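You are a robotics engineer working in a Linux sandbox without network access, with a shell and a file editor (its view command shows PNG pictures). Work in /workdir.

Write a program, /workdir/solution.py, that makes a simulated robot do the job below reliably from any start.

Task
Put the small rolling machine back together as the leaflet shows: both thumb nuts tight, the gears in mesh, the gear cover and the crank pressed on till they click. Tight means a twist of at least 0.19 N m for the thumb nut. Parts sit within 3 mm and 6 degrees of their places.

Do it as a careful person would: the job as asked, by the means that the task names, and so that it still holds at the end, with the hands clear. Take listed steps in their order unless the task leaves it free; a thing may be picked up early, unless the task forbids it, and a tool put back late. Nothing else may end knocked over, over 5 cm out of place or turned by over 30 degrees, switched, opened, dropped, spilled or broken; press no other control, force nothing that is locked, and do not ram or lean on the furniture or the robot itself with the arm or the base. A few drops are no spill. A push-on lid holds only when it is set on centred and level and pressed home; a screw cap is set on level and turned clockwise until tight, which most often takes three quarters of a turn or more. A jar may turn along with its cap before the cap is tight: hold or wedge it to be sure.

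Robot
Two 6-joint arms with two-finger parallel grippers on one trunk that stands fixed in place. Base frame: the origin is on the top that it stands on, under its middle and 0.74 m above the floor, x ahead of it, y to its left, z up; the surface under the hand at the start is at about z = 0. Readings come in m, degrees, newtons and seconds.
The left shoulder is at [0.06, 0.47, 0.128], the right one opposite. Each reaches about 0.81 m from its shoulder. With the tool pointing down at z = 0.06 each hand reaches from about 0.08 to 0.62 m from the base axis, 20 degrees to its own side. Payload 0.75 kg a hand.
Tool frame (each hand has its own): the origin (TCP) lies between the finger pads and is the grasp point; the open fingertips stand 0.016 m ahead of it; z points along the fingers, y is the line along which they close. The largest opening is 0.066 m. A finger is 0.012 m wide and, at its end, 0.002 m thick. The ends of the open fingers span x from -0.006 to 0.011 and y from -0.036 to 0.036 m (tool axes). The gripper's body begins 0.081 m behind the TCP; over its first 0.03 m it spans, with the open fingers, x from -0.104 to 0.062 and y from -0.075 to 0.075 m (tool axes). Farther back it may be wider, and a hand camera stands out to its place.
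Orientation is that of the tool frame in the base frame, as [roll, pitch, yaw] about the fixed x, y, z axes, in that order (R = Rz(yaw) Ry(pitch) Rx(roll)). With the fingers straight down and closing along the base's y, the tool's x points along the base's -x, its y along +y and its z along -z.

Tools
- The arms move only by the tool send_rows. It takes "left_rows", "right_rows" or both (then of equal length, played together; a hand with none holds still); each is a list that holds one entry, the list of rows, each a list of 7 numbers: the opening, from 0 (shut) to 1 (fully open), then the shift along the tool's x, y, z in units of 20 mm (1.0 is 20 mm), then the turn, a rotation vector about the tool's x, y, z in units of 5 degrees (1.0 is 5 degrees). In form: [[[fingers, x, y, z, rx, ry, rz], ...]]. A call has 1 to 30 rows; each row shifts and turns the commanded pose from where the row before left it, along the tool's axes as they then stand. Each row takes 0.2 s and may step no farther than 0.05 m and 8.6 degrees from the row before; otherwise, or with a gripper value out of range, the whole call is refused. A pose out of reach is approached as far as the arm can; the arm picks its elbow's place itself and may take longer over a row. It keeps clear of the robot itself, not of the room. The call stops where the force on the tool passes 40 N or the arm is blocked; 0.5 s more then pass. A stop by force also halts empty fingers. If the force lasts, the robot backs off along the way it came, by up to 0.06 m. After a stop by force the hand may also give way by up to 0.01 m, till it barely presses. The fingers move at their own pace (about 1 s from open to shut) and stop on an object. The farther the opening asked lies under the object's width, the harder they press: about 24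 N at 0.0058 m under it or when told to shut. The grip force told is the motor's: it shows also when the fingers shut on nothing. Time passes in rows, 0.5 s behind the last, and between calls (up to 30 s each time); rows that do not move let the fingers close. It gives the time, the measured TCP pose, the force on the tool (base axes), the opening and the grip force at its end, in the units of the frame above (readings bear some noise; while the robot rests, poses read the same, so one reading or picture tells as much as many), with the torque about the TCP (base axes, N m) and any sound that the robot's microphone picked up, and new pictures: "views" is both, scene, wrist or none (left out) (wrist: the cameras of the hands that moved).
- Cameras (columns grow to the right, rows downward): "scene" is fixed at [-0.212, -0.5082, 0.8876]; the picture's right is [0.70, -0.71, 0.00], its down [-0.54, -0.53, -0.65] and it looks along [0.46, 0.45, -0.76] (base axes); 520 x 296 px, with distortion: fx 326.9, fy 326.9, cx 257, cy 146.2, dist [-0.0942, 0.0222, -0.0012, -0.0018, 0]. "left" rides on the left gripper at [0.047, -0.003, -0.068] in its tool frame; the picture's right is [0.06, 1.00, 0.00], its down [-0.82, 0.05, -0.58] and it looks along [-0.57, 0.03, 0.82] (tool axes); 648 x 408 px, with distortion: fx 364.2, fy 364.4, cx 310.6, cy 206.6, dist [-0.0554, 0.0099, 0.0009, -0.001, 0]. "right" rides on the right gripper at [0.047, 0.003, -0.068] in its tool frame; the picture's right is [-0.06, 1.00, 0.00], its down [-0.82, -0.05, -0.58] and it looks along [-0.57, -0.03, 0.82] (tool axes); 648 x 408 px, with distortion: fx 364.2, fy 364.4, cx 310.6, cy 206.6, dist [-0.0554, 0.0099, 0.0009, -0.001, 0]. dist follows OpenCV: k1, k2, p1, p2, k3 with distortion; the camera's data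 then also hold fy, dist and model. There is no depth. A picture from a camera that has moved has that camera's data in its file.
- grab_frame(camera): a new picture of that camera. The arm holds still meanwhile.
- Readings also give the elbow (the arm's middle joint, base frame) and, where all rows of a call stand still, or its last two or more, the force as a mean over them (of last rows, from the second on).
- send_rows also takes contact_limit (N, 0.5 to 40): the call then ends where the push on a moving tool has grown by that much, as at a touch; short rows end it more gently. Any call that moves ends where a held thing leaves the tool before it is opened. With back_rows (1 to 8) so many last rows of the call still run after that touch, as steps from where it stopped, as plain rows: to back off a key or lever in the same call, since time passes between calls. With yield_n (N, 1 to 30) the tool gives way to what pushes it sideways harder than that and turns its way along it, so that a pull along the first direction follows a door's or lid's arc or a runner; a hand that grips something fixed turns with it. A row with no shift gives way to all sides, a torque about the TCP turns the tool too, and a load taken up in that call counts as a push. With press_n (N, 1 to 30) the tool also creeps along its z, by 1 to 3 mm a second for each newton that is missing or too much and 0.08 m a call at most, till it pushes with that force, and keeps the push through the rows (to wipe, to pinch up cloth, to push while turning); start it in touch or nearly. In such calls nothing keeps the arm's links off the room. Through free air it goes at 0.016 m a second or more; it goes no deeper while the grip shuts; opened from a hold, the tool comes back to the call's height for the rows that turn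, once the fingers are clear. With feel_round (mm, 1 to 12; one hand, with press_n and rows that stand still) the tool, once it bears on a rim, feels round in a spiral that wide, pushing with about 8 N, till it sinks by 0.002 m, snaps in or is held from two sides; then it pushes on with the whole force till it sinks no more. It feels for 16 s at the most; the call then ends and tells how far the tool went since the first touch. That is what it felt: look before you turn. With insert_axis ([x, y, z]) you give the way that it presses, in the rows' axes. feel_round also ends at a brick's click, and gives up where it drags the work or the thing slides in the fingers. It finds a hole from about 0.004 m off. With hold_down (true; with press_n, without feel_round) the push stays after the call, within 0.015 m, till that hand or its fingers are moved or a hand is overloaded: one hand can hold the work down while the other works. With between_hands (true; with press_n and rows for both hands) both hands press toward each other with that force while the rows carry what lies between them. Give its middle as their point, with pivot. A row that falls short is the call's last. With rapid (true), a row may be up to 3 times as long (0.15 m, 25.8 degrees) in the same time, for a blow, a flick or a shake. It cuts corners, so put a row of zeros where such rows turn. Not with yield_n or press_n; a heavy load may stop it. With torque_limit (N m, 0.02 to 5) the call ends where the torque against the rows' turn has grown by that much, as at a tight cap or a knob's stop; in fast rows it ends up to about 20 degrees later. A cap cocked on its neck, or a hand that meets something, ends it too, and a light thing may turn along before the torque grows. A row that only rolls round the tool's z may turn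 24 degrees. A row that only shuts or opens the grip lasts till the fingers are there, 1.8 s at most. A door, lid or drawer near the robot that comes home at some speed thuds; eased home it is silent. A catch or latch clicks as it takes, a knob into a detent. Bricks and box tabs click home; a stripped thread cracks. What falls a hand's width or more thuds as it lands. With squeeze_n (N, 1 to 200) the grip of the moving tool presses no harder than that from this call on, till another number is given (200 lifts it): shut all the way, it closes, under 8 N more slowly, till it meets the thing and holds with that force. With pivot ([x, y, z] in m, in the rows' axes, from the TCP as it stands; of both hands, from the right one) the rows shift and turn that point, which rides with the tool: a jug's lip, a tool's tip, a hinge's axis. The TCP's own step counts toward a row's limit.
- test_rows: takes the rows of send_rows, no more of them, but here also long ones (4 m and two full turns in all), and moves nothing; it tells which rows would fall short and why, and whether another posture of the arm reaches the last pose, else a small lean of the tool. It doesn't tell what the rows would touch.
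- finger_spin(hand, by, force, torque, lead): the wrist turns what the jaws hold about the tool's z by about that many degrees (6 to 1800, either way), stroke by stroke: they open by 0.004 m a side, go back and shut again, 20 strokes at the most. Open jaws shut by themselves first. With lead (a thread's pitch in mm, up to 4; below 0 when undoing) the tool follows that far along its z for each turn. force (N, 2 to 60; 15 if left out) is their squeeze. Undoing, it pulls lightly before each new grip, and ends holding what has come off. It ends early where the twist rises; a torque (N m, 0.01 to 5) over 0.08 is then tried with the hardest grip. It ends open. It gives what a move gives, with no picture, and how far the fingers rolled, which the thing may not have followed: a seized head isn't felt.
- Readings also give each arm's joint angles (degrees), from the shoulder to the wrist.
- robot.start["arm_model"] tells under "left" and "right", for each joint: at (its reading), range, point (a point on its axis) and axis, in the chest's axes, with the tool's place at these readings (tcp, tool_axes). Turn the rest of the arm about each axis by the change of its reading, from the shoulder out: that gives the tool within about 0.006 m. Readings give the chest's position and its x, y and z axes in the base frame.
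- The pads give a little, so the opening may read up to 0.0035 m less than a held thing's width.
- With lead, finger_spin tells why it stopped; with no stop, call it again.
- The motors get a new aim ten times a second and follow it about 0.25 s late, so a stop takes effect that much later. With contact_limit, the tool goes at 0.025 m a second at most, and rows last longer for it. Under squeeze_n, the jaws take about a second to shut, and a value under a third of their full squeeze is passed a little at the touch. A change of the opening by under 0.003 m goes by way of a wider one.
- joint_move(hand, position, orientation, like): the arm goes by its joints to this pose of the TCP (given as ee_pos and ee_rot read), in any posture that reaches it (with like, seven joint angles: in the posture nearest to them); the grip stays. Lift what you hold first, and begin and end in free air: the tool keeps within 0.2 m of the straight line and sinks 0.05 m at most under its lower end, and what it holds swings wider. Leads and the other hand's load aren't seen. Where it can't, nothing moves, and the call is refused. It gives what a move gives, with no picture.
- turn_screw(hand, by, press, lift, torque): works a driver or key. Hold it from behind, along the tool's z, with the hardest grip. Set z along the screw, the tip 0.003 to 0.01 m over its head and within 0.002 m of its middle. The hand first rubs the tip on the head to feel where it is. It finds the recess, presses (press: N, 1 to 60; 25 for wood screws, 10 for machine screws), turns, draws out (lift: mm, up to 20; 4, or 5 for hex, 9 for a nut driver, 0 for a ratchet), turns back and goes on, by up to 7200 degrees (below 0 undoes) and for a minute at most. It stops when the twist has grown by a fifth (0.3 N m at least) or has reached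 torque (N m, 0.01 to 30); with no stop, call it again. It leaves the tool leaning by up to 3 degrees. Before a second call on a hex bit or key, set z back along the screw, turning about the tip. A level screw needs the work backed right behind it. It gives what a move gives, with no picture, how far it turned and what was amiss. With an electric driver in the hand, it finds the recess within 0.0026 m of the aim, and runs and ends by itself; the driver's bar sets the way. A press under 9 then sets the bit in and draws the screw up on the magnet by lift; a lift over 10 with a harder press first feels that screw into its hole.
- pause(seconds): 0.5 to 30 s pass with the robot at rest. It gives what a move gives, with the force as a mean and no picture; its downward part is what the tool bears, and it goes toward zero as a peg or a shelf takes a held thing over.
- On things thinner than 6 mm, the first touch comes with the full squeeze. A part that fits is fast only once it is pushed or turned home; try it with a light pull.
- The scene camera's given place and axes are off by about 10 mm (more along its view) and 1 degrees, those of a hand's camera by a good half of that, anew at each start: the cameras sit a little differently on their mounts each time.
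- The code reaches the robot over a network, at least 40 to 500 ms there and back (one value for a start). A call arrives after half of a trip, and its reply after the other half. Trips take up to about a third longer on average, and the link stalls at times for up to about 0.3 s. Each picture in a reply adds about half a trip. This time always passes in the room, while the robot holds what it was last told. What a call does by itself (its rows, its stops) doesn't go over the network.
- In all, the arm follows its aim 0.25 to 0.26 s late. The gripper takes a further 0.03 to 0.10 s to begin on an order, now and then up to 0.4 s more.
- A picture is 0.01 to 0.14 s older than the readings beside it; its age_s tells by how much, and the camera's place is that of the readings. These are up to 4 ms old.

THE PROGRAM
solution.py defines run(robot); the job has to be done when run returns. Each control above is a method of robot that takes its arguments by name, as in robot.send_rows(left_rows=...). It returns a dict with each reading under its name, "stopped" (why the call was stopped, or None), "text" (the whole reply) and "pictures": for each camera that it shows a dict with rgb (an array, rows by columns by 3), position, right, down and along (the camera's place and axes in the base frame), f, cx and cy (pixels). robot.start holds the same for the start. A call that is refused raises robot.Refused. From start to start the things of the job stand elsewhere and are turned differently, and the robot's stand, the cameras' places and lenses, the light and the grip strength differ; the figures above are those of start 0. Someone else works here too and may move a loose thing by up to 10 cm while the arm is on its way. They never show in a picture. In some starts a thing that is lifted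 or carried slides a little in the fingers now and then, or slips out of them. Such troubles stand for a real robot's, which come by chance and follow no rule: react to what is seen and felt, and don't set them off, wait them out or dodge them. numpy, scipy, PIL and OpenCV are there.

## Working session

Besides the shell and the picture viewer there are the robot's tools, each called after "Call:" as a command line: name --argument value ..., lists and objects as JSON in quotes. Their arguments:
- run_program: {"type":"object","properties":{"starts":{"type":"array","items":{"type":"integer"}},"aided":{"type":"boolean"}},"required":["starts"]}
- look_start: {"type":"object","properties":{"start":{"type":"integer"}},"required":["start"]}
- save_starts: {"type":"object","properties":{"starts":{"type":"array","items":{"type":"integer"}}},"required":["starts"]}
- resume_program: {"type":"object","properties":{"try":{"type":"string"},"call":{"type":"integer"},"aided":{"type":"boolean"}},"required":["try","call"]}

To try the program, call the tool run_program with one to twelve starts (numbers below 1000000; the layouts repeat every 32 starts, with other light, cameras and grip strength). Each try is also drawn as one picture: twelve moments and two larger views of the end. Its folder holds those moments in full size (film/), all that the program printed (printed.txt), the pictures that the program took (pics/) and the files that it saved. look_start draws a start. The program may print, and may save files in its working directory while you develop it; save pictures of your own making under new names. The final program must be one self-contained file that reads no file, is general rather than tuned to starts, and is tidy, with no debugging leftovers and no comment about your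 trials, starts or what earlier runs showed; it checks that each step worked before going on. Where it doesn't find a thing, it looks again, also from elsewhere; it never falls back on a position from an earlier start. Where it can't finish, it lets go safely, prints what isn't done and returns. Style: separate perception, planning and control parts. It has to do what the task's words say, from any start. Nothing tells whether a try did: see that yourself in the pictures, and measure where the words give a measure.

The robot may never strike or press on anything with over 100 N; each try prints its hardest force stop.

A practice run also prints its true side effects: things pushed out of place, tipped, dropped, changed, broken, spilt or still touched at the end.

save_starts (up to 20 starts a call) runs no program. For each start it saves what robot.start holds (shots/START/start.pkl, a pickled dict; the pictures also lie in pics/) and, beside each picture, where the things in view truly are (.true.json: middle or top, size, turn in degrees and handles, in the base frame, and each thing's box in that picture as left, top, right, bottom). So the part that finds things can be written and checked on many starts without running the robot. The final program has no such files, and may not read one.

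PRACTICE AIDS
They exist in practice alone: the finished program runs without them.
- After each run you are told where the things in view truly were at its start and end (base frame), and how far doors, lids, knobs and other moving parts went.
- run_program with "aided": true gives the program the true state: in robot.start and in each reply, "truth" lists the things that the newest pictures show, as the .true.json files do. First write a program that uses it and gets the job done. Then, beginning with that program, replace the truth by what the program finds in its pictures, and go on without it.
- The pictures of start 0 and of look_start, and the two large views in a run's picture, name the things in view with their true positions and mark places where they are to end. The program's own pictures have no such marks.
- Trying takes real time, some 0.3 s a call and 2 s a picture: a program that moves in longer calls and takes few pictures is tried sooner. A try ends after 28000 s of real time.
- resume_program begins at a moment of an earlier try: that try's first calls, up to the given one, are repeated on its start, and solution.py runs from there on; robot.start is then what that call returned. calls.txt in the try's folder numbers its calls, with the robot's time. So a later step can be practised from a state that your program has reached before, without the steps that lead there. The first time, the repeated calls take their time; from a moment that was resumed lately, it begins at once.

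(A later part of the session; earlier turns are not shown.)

Call:
run_program --starts '[0,3,9,11,12,19,22,24,26,31]' --aided true

```text
start 0: the program ran to its end; ended at 122 s after 68 calls; force stops 0; side effects: none; picture: runs/031_start0/film.png
truly, at the start (base frame, m): end housing middle [0.145, 0.175, 0.078], turned 84.0 degrees; long roller middle [0.32, 0.36, 0.093], turned -96.0 degrees; short roller middle [0.314, 0.301, 0.085], turned -96.0 degrees; side plate middle [0.29, -0.109, 0.015], turned -80.0 degrees; blue wiper middle [0.25, 0.367, 0.066], turned -96.0 degrees; spacer tube middle [0.308, 0.241, 0.075], turned -96.0 degrees; nylon bush middle [0.212, 0.051, 0.007], turned -7.0 degrees; brass gear middle [0.234, 0.14, 0.005], turned -57.0 degrees; blue wiper middle [0.244, 0.307, 0.066], turned -96.0 degrees; spacer tube middle [0.238, 0.248, 0.075], turned -96.0 degrees; nylon bush middle [0.132, -0.183, 0.007], turned 45.0 degrees; brass gear middle [0.404, 0.074, 0.005], turned 48.0 degrees; thumb nut middle [0.283, 0.043, 0.009], turned -78.0 degrees; thumb nut middle [0.364, 0.006, 0.009], turned -44.0 degrees; gear cover middle [0.096, -0.286, 0.013], turned -27.0 degrees; crank middle [0.407, 0.241, 0.018], turned -120.0 degrees
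truly, at the end (base frame, m): end housing middle [0.145, 0.175, 0.078], turned 84.0 degrees; long roller middle [0.32, 0.36, 0.093], turned -96.0 degrees; short roller middle [0.314, 0.301, 0.085], turned -96.0 degrees; side plate middle [0.29, -0.109, 0.015], turned -80.0 degrees; blue wiper middle [0.25, 0.367, 0.066], turned -96.0 degrees; spacer tube middle [0.308, 0.241, 0.075], turned -96.0 degrees; nylon bush middle [0.212, 0.051, 0.007], turned -7.0 degrees; brass gear middle [0.234, 0.14, 0.005], turned -57.0 degrees; blue wiper middle [0.244, 0.307, 0.066], turned -96.0 degrees; spacer tube middle [0.238, 0.248, 0.075], turned -96.0 degrees; nylon bush middle [0.132, -0.183, 0.007], turned 45.0 degrees; brass gear middle [0.404, 0.074, 0.005], turned 48.0 degrees; thumb nut middle [0.283, 0.043, 0.009], turned -78.0 degrees; thumb nut middle [0.364, 0.006, 0.009], turned -44.0 degrees; gear cover middle [0.096, -0.286, 0.013], turned -27.0 degrees; crank middle [0.407, 0.241, 0.018], turned -120.0 degrees
118

start 3: the program crashed; ended at 1 s after 2 calls; force stops 0; side effects: none; picture: runs/031_start3/film.png
truly, at the start (base frame, m): end housing middle [0.109, 0.181, 0.078], turned -26.0 degrees; long roller middle [0.274, 0.41, 0.093], turned -99.0 degrees; short roller middle [0.265, 0.35, 0.085], turned -99.0 degrees; side plate middle [0.389, -0.097, 0.015], turned -100.0 degrees; blue wiper middle [0.205, 0.421, 0.066], turned -99.0 degrees; spacer tube middle [0.255, 0.291, 0.075], turned -99.0 degrees; nylon bush middle [0.212, 0.209, 0.007], turned 42.0 degrees; brass gear middle [0.126, -0.062, 0.005], turned -22.0 degrees; blue wiper middle [0.196, 0.361, 0.066], turned -99.0 degrees; spacer tube middle [0.186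, 0.302, 0.075], turned -99.0 degrees; nylon bush middle [0.415, 0.06, 0.007], turned -10.0 degrees; brass gear middle [0.302, -0.088, 0.005], turned -103.0 degrees; thumb nut middle [0.361, 0.125, 0.009], turned -131.0 degrees; thumb nut middle [0.16, 0.003, 0.009], turned 96.0 degrees; gear cover middle [0.207, 0.061, 0.013], turned 173.0 degrees; crank middle [0.331, 0.037, 0.018], turned 56.0 degrees
truly, at the end (base frame, m): end housing middle [0.109, 0.181, 0.078], turned -26.0 degrees; long roller middle [0.274, 0.41, 0.093], turned -99.0 degrees; short roller middle [0.265, 0.35, 0.085], turned -99.0 degrees; side plate middle [0.389, -0.097, 0.015], turned -100.0 degrees; blue wiper middle [0.205, 0.421, 0.066], turned -99.0 degrees; spacer tube middle [0.255, 0.291, 0.075], turned -99.0 degrees; nylon bush middle [0.212, 0.209, 0.007], turned 42.0 degrees; brass gear middle [0.126, -0.062, 0.005], turned -22.0 degrees; blue wiper middle [0.196, 0.361, 0.066], turned -99.0 degrees; spacer tube middle [0.186, 0.302, 0.075], turned -99.0 degrees; nylon bush middle [0.415, 0.06, 0.007], turned -10.0 degrees; brass gear middle [0.302, -0.088, 0.005], turned -103.0 degrees; thumb nut middle [0.361, 0.125, 0.009], turned -131.0 degrees; thumb nut middle [0.16, 0.003, 0.009], turned 96.0 degrees; gear cover middle [0.207, 0.061, 0.013], turned 173.0 degrees; crank middle [0.331, 0.037, 0.018], turned 56.0 degrees
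1
Traceback (most recent call last):
  File "solution.py", line 1223, in run
    L.renew_aim(.02);R.renew_aim(.02);s.park(R);s.mount(L)
                     ~~~~~~~~~~~^^^^^
  File "solution.py", line 997, in renew_aim
    self.read(self.robot.joint_move(hand=self.side, position=T[:3, 3].tolist(), orientation=angles.tolist(),
              ~~~~~~~~~~~~~~~~~~~~~^^^^^^^^^^^^^^^^^^^^^^^^^^^^^^^^^^^^^^^^^^^^^^^^^^^^^^^^^^^^^^^^^^^^^^^^^
  File "solution.py", line 1087, in g
    d=f(**kw);s.n+=1
Refused: it found no way there; nothing moved

start 9: the program crashed; ended at 1 s after 2 calls; force stops 0; side effects: none; picture: runs/031_start9/film.png
truly, at the start (base frame, m): end housing middle [0.088, 0.144, 0.078], turned -91.0 degrees; long roller middle [0.297, 0.351, 0.093], turned -99.0 degrees; short roller middle [0.288, 0.292, 0.085], turned -99.0 degrees; side plate middle [0.363, -0.108, 0.015], turned -102.0 degrees; blue wiper middle [0.228, 0.362, 0.066], turned -99.0 degrees; spacer tube middle [0.279, 0.233, 0.075], turned -99.0 degrees; brass gear middle [0.081, -0.087, 0.005], turned -137.0 degrees; blue wiper middle [0.219, 0.303, 0.066], turned -99.0 degrees; spacer tube middle [0.209, 0.243, 0.075], turned -99.0 degrees; nylon bush middle [0.294, 0.139, 0.007], turned 48.0 degrees; brass gear middle [0.396, 0.175, 0.005], turned 95.0 degrees; thumb nut middle [0.335, 0.065, 0.009], turned 97.0 degrees; thumb nut middle [0.211, 0.168, 0.009], turned 163.0 degrees; gear cover middle [0.225, -0.238, 0.013], turned 95.0 degrees; crank middle [0.357, 0.282, 0.018], turned 88.0 degrees; pine rest middle [0.363, -0.108, 0.006], turned -102.0 degrees
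truly, at the end (base frame, m): end housing middle [0.088, 0.144, 0.078], turned -91.0 degrees; long roller middle [0.297, 0.351, 0.093], turned -99.0 degrees; short roller middle [0.288, 0.292, 0.085], turned -99.0 degrees; side plate middle [0.363, -0.108, 0.015], turned -102.0 degrees; blue wiper middle [0.228, 0.362, 0.066], turned -99.0 degrees; spacer tube middle [0.279, 0.233, 0.075], turned -99.0 degrees; brass gear middle [0.081, -0.087, 0.005], turned -137.0 degrees; blue wiper middle [0.219, 0.303, 0.066], turned -99.0 degrees; spacer tube middle [0.209, 0.243, 0.075], turned -99.0 degrees; nylon bush middle [0.294, 0.139, 0.007], turned 48.0 degrees; brass gear middle [0.396, 0.175, 0.005], turned 95.0 degrees; thumb nut middle [0.335, 0.065, 0.009], turned 97.0 degrees; thumb nut middle [0.211, 0.168, 0.009], turned 163.0 degrees; gear cover middle [0.225, -0.238, 0.013], turned 95.0 degrees; crank middle [0.357, 0.282, 0.018], turned 88.0 degrees; pine rest middle [0.363, -0.108, 0.006], turned -102.0 degrees
1
Traceback (most recent call last):
  File "solution.py", line 1223, in run
    L.renew_aim(.02);R.renew_aim(.02);s.park(R);s.mount(L)
                     ~~~~~~~~~~~^^^^^
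  File "solution.py", line 997, in renew_aim
    self.read(self.robot.joint_move(hand=self.side, position=T[:3, 3].tolist(), orientation=angles.tolist(),
              ~~~~~~~~~~~~~~~~~~~~~^^^^^^^^^^^^^^^^^^^^^^^^^^^^^^^^^^^^^^^^^^^^^^^^^^^^^^^^^^^^^^^^^^^^^^^^^
  File "solution.py", line 1087, in g
    d=f(**kw);s.n+=1
Refused: it found no way there; nothing moved

start 11: the program crashed; ended at 2 s after 2 calls; force stops 0; side effects: none; picture: runs/031_start11/film.png
truly, at the start (base frame, m): end housing middle [0.389, 0.188, 0.078], turned -155.0 degrees; long roller middle [0.378, 0.443, 0.093], turned -69.0 degrees; short roller middle [0.399, 0.387, 0.085], turned -69.0 degrees; side plate middle [0.385, 0.001, 0.015], turned -86.0 degrees; blue wiper middle [0.313, 0.418, 0.066], turned -69.0 degrees; spacer tube middle [0.421, 0.331, 0.075], turned -69.0 degrees; nylon bush middle [0.193, 0.225, 0.007], turned 128.0 degrees; brass gear middle [0.513, -0.112, 0.005], turned -50.0 degrees; blue wiper middle [0.334, 0.362, 0.066], turned -69.0 degrees; spacer tube middle [0.355, 0.306, 0.075], turned -69.0 degrees; nylon bush middle [0.112, 0.026, 0.007], turned -137.0 degrees; brass gear middle [0.468, 0.058, 0.005], turned -172.0 degrees; thumb nut middle [0.288, -0.002, 0.009], turned 117.0 degrees; thumb nut middle [0.28, -0.236, 0.009], turned -158.0 degrees; gear cover middle [0.219, -0.088, 0.013], turned 151.0 degrees; crank middle [0.255, 0.066, 0.018], turned -39.0 degrees
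truly, at the end (base frame, m): end housing middle [0.389, 0.188, 0.078], turned -155.0 degrees; long roller middle [0.378, 0.443, 0.093], turned -69.0 degrees; short roller middle [0.399, 0.387, 0.085], turned -69.0 degrees; side plate middle [0.385, 0.001, 0.015], turned -86.0 degrees; blue wiper middle [0.313, 0.418, 0.066], turned -69.0 degrees; spacer tube middle [0.421, 0.331, 0.075], turned -69.0 degrees; nylon bush middle [0.193, 0.225, 0.007], turned 128.0 degrees; brass gear middle [0.513, -0.112, 0.005], turned -50.0 degrees; blue wiper middle [0.334, 0.362, 0.066], turned -69.0 degrees; spacer tube middle [0.355, 0.306, 0.075], turned -69.0 degrees; nylon bush middle [0.112, 0.026, 0.007], turned -137.0 degrees; brass gear middle [0.468, 0.058, 0.005], turned -172.0 degrees; thumb nut middle [0.288, -0.002, 0.009], turned 117.0 degrees; thumb nut middle [0.28, -0.236, 0.009], turned -158.0 degrees; gear cover middle [0.219, -0.088, 0.013], turned 151.0 degrees; crank middle [0.255, 0.066, 0.018], turned -39.0 degrees
2
Traceback (most recent call last):
  File "solution.py", line 1223, in run
    L.renew_aim(.02);R.renew_aim(.02);s.park(R);s.mount(L)
                                      ~~~~~~^^^
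  File "solution.py", line 1161, in park
    def park(s,a): s.go(a,a.joints_for(tool_frame([.32,.43*a.chain.sign,.27],-.15*a.chain.sign)))
                   ~~~~^^^^^^^^^^^^^^^^^^^^^^^^^^^^^^^^^^^^^^^^^^^^^^^^^^^^^^^^^^^^^^^^^^^^^^^^^^
  File "solution.py", line 1122, in go
    st=a.follow(r,**k)
  File "solution.py", line 1038, in follow
    stopped = self.send(aims + aims[-1:], **options)
  File "solution.py", line 1098, in send
    q0=s.q;c0=s.aim;r=_send(s,aims,*a,**k)
                      ~~~~~^^^^^^^^^^^^^^^
  File "solution.py", line 1020, in send
    rows = self.rows_along(aims, pace)
  File "solution.py", line 1006, in rows_along
    poses = [self.chain.forward(last + (q - last) * i / n) for i in range(n + 1)]
                                        ~~^~~~~~
TypeError: unsupported operand type(s) for -: 'float' and 'NoneType'

start 12: the program ran to its end; ended at 144 s after 64 calls; force stops 0; side effects: none; picture: runs/031_start12/film.png
truly, at the start (base frame, m): end housing middle [0.081, 0.303, 0.078], turned -29.0 degrees; long roller middle [0.327, 0.485, 0.093], turned -107.0 degrees; short roller middle [0.309, 0.428, 0.085], turned -107.0 degrees; side plate middle [0.259, 0.036, 0.015], turned -122.0 degrees; blue wiper middle [0.26, 0.506, 0.066], turned -107.0 degrees; spacer tube middle [0.292, 0.37, 0.075], turned -107.0 degrees; nylon bush middle [0.338, 0.3, 0.007], turned -101.0 degrees; brass gear middle [0.321, 0.176, 0.005], turned -3.0 degrees; blue wiper middle [0.241, 0.444, 0.066], turned -107.0 degrees; spacer tube middle [0.225, 0.391, 0.075], turned -107.0 degrees; nylon bush middle [0.285, 0.25, 0.007], turned 159.0 degrees; brass gear middle [0.399, 0.231, 0.005], turned -87.0 degrees; thumb nut middle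 [0.218, -0.122, 0.009], turned -105.0 degrees; thumb nut middle [0.228, 0.252, 0.009], turned 174.0 degrees; gear cover middle [0.324, -0.116, 0.013], turned 140.0 degrees; crank middle [0.375, 0.114, 0.018], turned -162.0 degrees
truly, at the end (base frame, m): end housing middle [0.081, 0.303, 0.078], turned -29.0 degrees; long roller middle [0.327, 0.485, 0.093], turned -107.0 degrees; short roller middle [0.309, 0.428, 0.085], turned -107.0 degrees; side plate middle [0.259, 0.036, 0.015], turned -122.0 degrees; blue wiper middle [0.26, 0.506, 0.066], turned -107.0 degrees; spacer tube middle [0.292, 0.37, 0.075], turned -107.0 degrees; nylon bush middle [0.338, 0.3, 0.007], turned -101.0 degrees; brass gear middle [0.321, 0.176, 0.005], turned -3.0 degrees; blue wiper middle [0.241, 0.444, 0.066], turned -107.0 degrees; spacer tube middle [0.225, 0.391, 0.075], turned -107.0 degrees; nylon bush middle [0.285, 0.25, 0.007], turned 159.0 degrees; brass gear middle [0.399, 0.231, 0.005], turned -87.0 degrees; thumb nut middle [0.218, -0.122, 0.009], turned -105.0 degrees; thumb nut middle [0.228, 0.252, 0.009], turned 174.0 degrees; gear cover middle [0.324, -0.116, 0.013], turned 140.0 degrees; crank middle [0.375, 0.114, 0.018], turned -162.0 degrees
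138

start 19: the program ran to its end; ended at 124 s after 67 calls; force stops 0; side effects: none; picture: runs/031_start19/film.png
truly, at the start (base frame, m): end housing middle [0.399, 0.272, 0.078], turned 95.0 degrees; long roller middle [0.276, 0.414, 0.093], turned -109.0 degrees; short roller middle [0.256, 0.357, 0.085], turned -109.0 degrees; side plate middle [0.398, 0.005, 0.015], turned -84.0 degrees; blue wiper middle [0.209, 0.433, 0.066], turned -109.0 degrees; spacer tube middle [0.236, 0.3, 0.075], turned -109.0 degrees; nylon bush middle [0.367, 0.137, 0.007], turned 28.0 degrees; brass gear middle [0.234, -0.191, 0.005], turned -86.0 degrees; blue wiper middle [0.19, 0.38, 0.066], turned -109.0 degrees; spacer tube middle [0.17, 0.323, 0.075], turned -109.0 degrees; nylon bush middle [0.186, 0.109, 0.007], turned -76.0 degrees; brass gear middle [0.14, 0.089, 0.005], turned -113.0 degrees; thumb nut middle [0.117, -0.123, 0.009], turned -152.0 degrees; thumb nut middle [0.182, 0.215, 0.009], turned 96.0 degrees; gear cover middle [0.253, -0.003, 0.013], turned 52.0 degrees; crank middle [0.278, 0.15, 0.018], turned -105.0 degrees
truly, at the end (base frame, m): end housing middle [0.399, 0.272, 0.078], turned 95.0 degrees; long roller middle [0.276, 0.414, 0.093], turned -109.0 degrees; short roller middle [0.256, 0.357, 0.085], turned -109.0 degrees; side plate middle [0.398, 0.005, 0.015], turned -84.0 degrees; blue wiper middle [0.209, 0.433, 0.066], turned -109.0 degrees; spacer tube middle [0.236, 0.3, 0.075], turned -109.0 degrees; nylon bush middle [0.367, 0.137, 0.007], turned 28.0 degrees; brass gear middle [0.234, -0.191, 0.005], turned -86.0 degrees; blue wiper middle [0.19, 0.38, 0.066], turned -109.0 degrees; spacer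 tube middle [0.17, 0.323, 0.075], turned -109.0 degrees; nylon bush middle [0.186, 0.109, 0.007], turned -76.0 degrees; brass gear middle [0.14, 0.089, 0.005], turned -113.0 degrees; thumb nut middle [0.117, -0.123, 0.009], turned -152.0 degrees; thumb nut middle [0.182, 0.215, 0.009], turned 96.0 degrees; gear cover middle [0.253, -0.003, 0.013], turned 52.0 degrees; crank middle [0.278, 0.15, 0.018], turned -105.0 degrees
123

start 22: the program ran to its end; ended at 118 s after 62 calls; force stops 0; side effects: none; picture: runs/031_start22/film.png
truly, at the start (base frame, m): end housing middle [0.318, 0.026, 0.078], turned 80.0 degrees; long roller middle [0.233, 0.398, 0.093], turned -84.0 degrees; short roller middle [0.24, 0.339, 0.085], turned -84.0 degrees; side plate middle [0.427, -0.067, 0.015], turned -93.0 degrees; blue wiper middle [0.164, 0.391, 0.066], turned -84.0 degrees; spacer tube middle [0.247, 0.279, 0.075], turned -84.0 degrees; nylon bush middle [0.159, 0.066, 0.007], turned 99.0 degrees; brass gear middle [0.292, -0.149, 0.005], turned -22.0 degrees; blue wiper middle [0.17, 0.331, 0.066], turned -84.0 degrees; spacer tube middle [0.177, 0.271, 0.075], turned -84.0 degrees; nylon bush middle [0.201, 0.056, 0.007], turned 108.0 degrees; brass gear middle [0.405, 0.097, 0.005], turned 2.0 degrees; thumb nut middle [0.4, -0.205, 0.009], turned 151.0 degrees; thumb nut middle [0.132, -0.299, 0.009], turned -149.0 degrees; gear cover middle [0.262, -0.25, 0.013], turned -161.0 degrees; crank middle [0.395, 0.203, 0.018], turned -103.0 degrees
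truly, at the end (base frame, m): end housing middle [0.318, 0.026, 0.078], turned 80.0 degrees; long roller middle [0.233, 0.398, 0.093], turned -84.0 degrees; short roller middle [0.24, 0.339, 0.085], turned -84.0 degrees; side plate middle [0.427, -0.067, 0.015], turned -93.0 degrees; blue wiper middle [0.164, 0.391, 0.066], turned -84.0 degrees; spacer tube middle [0.247, 0.279, 0.075], turned -84.0 degrees; nylon bush middle [0.159, 0.066, 0.007], turned 99.0 degrees; brass gear middle [0.292, -0.149, 0.005], turned -22.0 degrees; blue wiper middle [0.17, 0.331, 0.066], turned -84.0 degrees; spacer tube middle [0.177, 0.271, 0.075], turned -84.0 degrees; nylon bush middle [0.201, 0.056, 0.007], turned 108.0 degrees; brass gear middle [0.405, 0.097, 0.005], turned 2.0 degrees; thumb nut middle [0.4, -0.205, 0.009], turned 151.0 degrees; thumb nut middle [0.132, -0.299, 0.009], turned -149.0 degrees; gear cover middle [0.262, -0.25, 0.013], turned -161.0 degrees; crank middle [0.395, 0.203, 0.018], turned -103.0 degrees
118

start 24: the program ran to its end; ended at 127 s after 66 calls; force stops 0; side effects: none; picture: runs/031_start24/film.png
truly, at the start (base frame, m): end housing middle [0.193, -0.032, 0.078], turned 66.0 degrees; long roller middle [0.348, 0.413, 0.093], turned -63.0 degrees; short roller middle [0.375, 0.36, 0.085], turned -63.0 degrees; side plate middle [0.329, -0.135, 0.015], turned -78.0 degrees; blue wiper middle [0.286, 0.382, 0.066], turned -63.0 degrees; spacer tube middle [0.402, 0.306, 0.075], turned -63.0 degrees; nylon bush middle [0.228, 0.179, 0.007], turned -113.0 degrees; brass gear middle [0.319, 0.033, 0.005], turned -1.0 degrees; blue wiper middle [0.312, 0.328, 0.066], turned -63.0 degrees; spacer tube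 middle [0.339, 0.275, 0.075], turned -63.0 degrees; nylon bush middle [0.177, 0.13, 0.007], turned -174.0 degrees; brass gear middle [0.415, 0.163, 0.005], turned 61.0 degrees; thumb nut middle [0.425, -0.225, 0.009], turned -125.0 degrees; thumb nut middle [0.221, -0.161, 0.009], turned -39.0 degrees; gear cover middle [0.164, -0.242, 0.013], turned 14.0 degrees; crank middle [0.31, 0.154, 0.018], turned -100.0 degrees
truly, at the end (base frame, m): end housing middle [0.193, -0.032, 0.078], turned 66.0 degrees; long roller middle [0.348, 0.413, 0.093], turned -63.0 degrees; short roller middle [0.375, 0.36, 0.085], turned -63.0 degrees; side plate middle [0.329, -0.135, 0.015], turned -78.0 degrees; blue wiper middle [0.286, 0.382, 0.066], turned -63.0 degrees; spacer tube middle [0.402, 0.306, 0.075], turned -63.0 degrees; nylon bush middle [0.228, 0.179, 0.007], turned -113.0 degrees; brass gear middle [0.319, 0.033, 0.005], turned -1.0 degrees; blue wiper middle [0.312, 0.328, 0.066], turned -63.0 degrees; spacer tube middle [0.339, 0.275, 0.075], turned -63.0 degrees; nylon bush middle [0.177, 0.13, 0.007], turned -174.0 degrees; brass gear middle [0.415, 0.163, 0.005], turned 61.0 degrees; thumb nut middle [0.425, -0.225, 0.009], turned -125.0 degrees; thumb nut middle [0.221, -0.161, 0.009], turned -39.0 degrees; gear cover middle [0.164, -0.242, 0.013], turned 14.0 degrees; crank middle [0.31, 0.154, 0.018], turned -100.0 degrees
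122

start 26: the program ran to its end; ended at 147 s after 66 calls; force stops 0; side effects: none; picture: runs/031_start26/film.png
truly, at the start (base frame, m): end housing middle [0.107, 0.258, 0.078], turned -113.0 degrees; long roller middle [0.293, 0.348, 0.093], turned -70.0 degrees; short roller middle [0.314, 0.291, 0.085], turned -70.0 degrees; side plate middle [0.299, 0.052, 0.015], turned -96.0 degrees; blue wiper middle [0.227, 0.324, 0.066], turned -70.0 degrees; spacer tube middle [0.334, 0.235, 0.075], turned -70.0 degrees; nylon bush middle [0.201, -0.182, 0.007], turned -24.0 degrees; brass gear middle [0.385, 0.05, 0.005], turned -38.0 degrees; blue wiper middle [0.248, 0.267, 0.066], turned -70.0 degrees; spacer tube middle [0.268, 0.211, 0.075], turned -70.0 degrees; nylon bush middle [0.454, -0.183, 0.007], turned -159.0 degrees; brass gear middle [0.153, -0.133, 0.005], turned 51.0 degrees; thumb nut middle [0.426, -0.254, 0.009], turned -134.0 degrees; thumb nut middle [0.189, 0.085, 0.009], turned -85.0 degrees; gear cover middle [0.18, -0.013, 0.013], turned -41.0 degrees; crank middle [0.454, 0.071, 0.018], turned -64.0 degrees
truly, at the end (base frame, m): end housing middle [0.107, 0.258, 0.078], turned -113.0 degrees; long roller middle [0.293, 0.348, 0.093], turned -70.0 degrees; short roller middle [0.314, 0.291, 0.085], turned -70.0 degrees; side plate middle [0.299, 0.052, 0.015], turned -96.0 degrees; blue wiper middle [0.227, 0.324, 0.066], turned -70.0 degrees; spacer tube middle [0.334, 0.235, 0.075], turned -70.0 degrees; nylon bush middle [0.201, -0.182, 0.007], turned -24.0 degrees; brass gear middle [0.385, 0.05, 0.005], turned -38.0 degrees; blue wiper middle [0.248, 0.267, 0.066], turned -70.0 degrees; spacer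 tube middle [0.268, 0.211, 0.075], turned -70.0 degrees; nylon bush middle [0.454, -0.183, 0.007], turned -159.0 degrees; brass gear middle [0.153, -0.133, 0.005], turned 51.0 degrees; thumb nut middle [0.426, -0.254, 0.009], turned -134.0 degrees; thumb nut middle [0.189, 0.085, 0.009], turned -85.0 degrees; gear cover middle [0.18, -0.013, 0.013], turned -41.0 degrees; crank middle [0.454, 0.071, 0.018], turned -64.0 degrees
135

start 31: the program ran to its end; ended at 109 s after 64 calls; force stops 0; side effects: none; picture: runs/031_start31/film.png
truly, at the start (base frame, m): end housing middle [0.144, 0.088, 0.078], turned 3.0 degrees; long roller middle [0.265, 0.37, 0.093], turned -90.0 degrees; short roller middle [0.265, 0.31, 0.085], turned -90.0 degrees; side plate middle [0.314, -0.059, 0.015], turned -67.0 degrees; blue wiper middle [0.195, 0.37, 0.066], turned -90.0 degrees; spacer tube middle [0.265, 0.25, 0.075], turned -90.0 degrees; brass gear middle [0.262, 0.059, 0.005], turned -179.0 degrees; blue wiper middle [0.195, 0.31, 0.066], turned -90.0 degrees; spacer tube middle [0.195, 0.25, 0.075], turned -90.0 degrees; nylon bush middle [0.337, -0.206, 0.007], turned 122.0 degrees; brass gear middle [-0.023, -0.156, 0.005], turned -18.0 degrees; thumb nut middle [0.142, -0.004, 0.009], turned 99.0 degrees; thumb nut middle [0.31, 0.131, 0.009], turned 110.0 degrees; gear cover middle [0.161, -0.158, 0.013], turned 169.0 degrees; crank middle [0.365, 0.393, 0.018], turned 35.0 degrees; clear barrel middle [0.24, -0.51, 0.056], turned -90.0 degrees
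truly, at the end (base frame, m): end housing middle [0.144, 0.088, 0.078], turned 3.0 degrees; long roller middle [0.265, 0.37, 0.093], turned -90.0 degrees; short roller middle [0.265, 0.31, 0.085], turned -90.0 degrees; side plate middle [0.314, -0.059, 0.015], turned -67.0 degrees; blue wiper middle [0.195, 0.37, 0.066], turned -90.0 degrees; spacer tube middle [0.265, 0.25, 0.075], turned -90.0 degrees; nylon bush middle [0.255, 0.171, 0.007], turned -13.0 degrees; brass gear middle [0.262, 0.059, 0.005], turned -179.0 degrees; blue wiper middle [0.195, 0.31, 0.066], turned -90.0 degrees; spacer tube middle [0.195, 0.25, 0.075], turned -90.0 degrees; nylon bush middle [0.337, -0.206, 0.007], turned 122.0 degrees; brass gear middle [-0.023, -0.156, 0.005], turned -18.0 degrees; thumb nut middle [0.142, -0.004, 0.009], turned 99.0 degrees; thumb nut middle [0.31, 0.131, 0.009], turned 110.0 degrees; gear cover middle [0.161, -0.158, 0.013], turned 169.0 degrees; crank middle [0.365, 0.393, 0.018], turned 35.0 degrees
108
```

```bash
cd /workdir && ls && wc -l src/* x/* tools/*
```

```text
pics
runs
shots
solution.py
src
start0
tools
v
x
  182 src/a_base.py
  166 src/b_shapes.py
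  130 src/c_kit.py
  266 src/d_vision.py
  139 src/g_plan.py
   66 src/h_grasp.py
  126 src/i_arm.py
   24 x/dev.py
   22 x/e1.py
   14 x/e2.py
   21 x/e3.py
   20 x/e4.py
   23 x/e5.py
   11 x/e6.py
   24 x/e7.py
   18 x/e8.py
  107 x/lab.py
    4 tools/build.py
   45 tools/core.py
   10 tools/crops.py
   29 tools/d1.py
   27 tools/feas.py
   60 tools/fingers.py
   10 tools/fits.py
   74 tools/hous.py
   35 tools/kin.py
   14 tools/lay.py
   22 tools/layplot.py
   41 tools/ld.py
   11 tools/mont.py
   11 tools/plot.py
    4 tools/sl.py
   17 tools/t_cal.py
   43 tools/xlib.py
 1816 total
```

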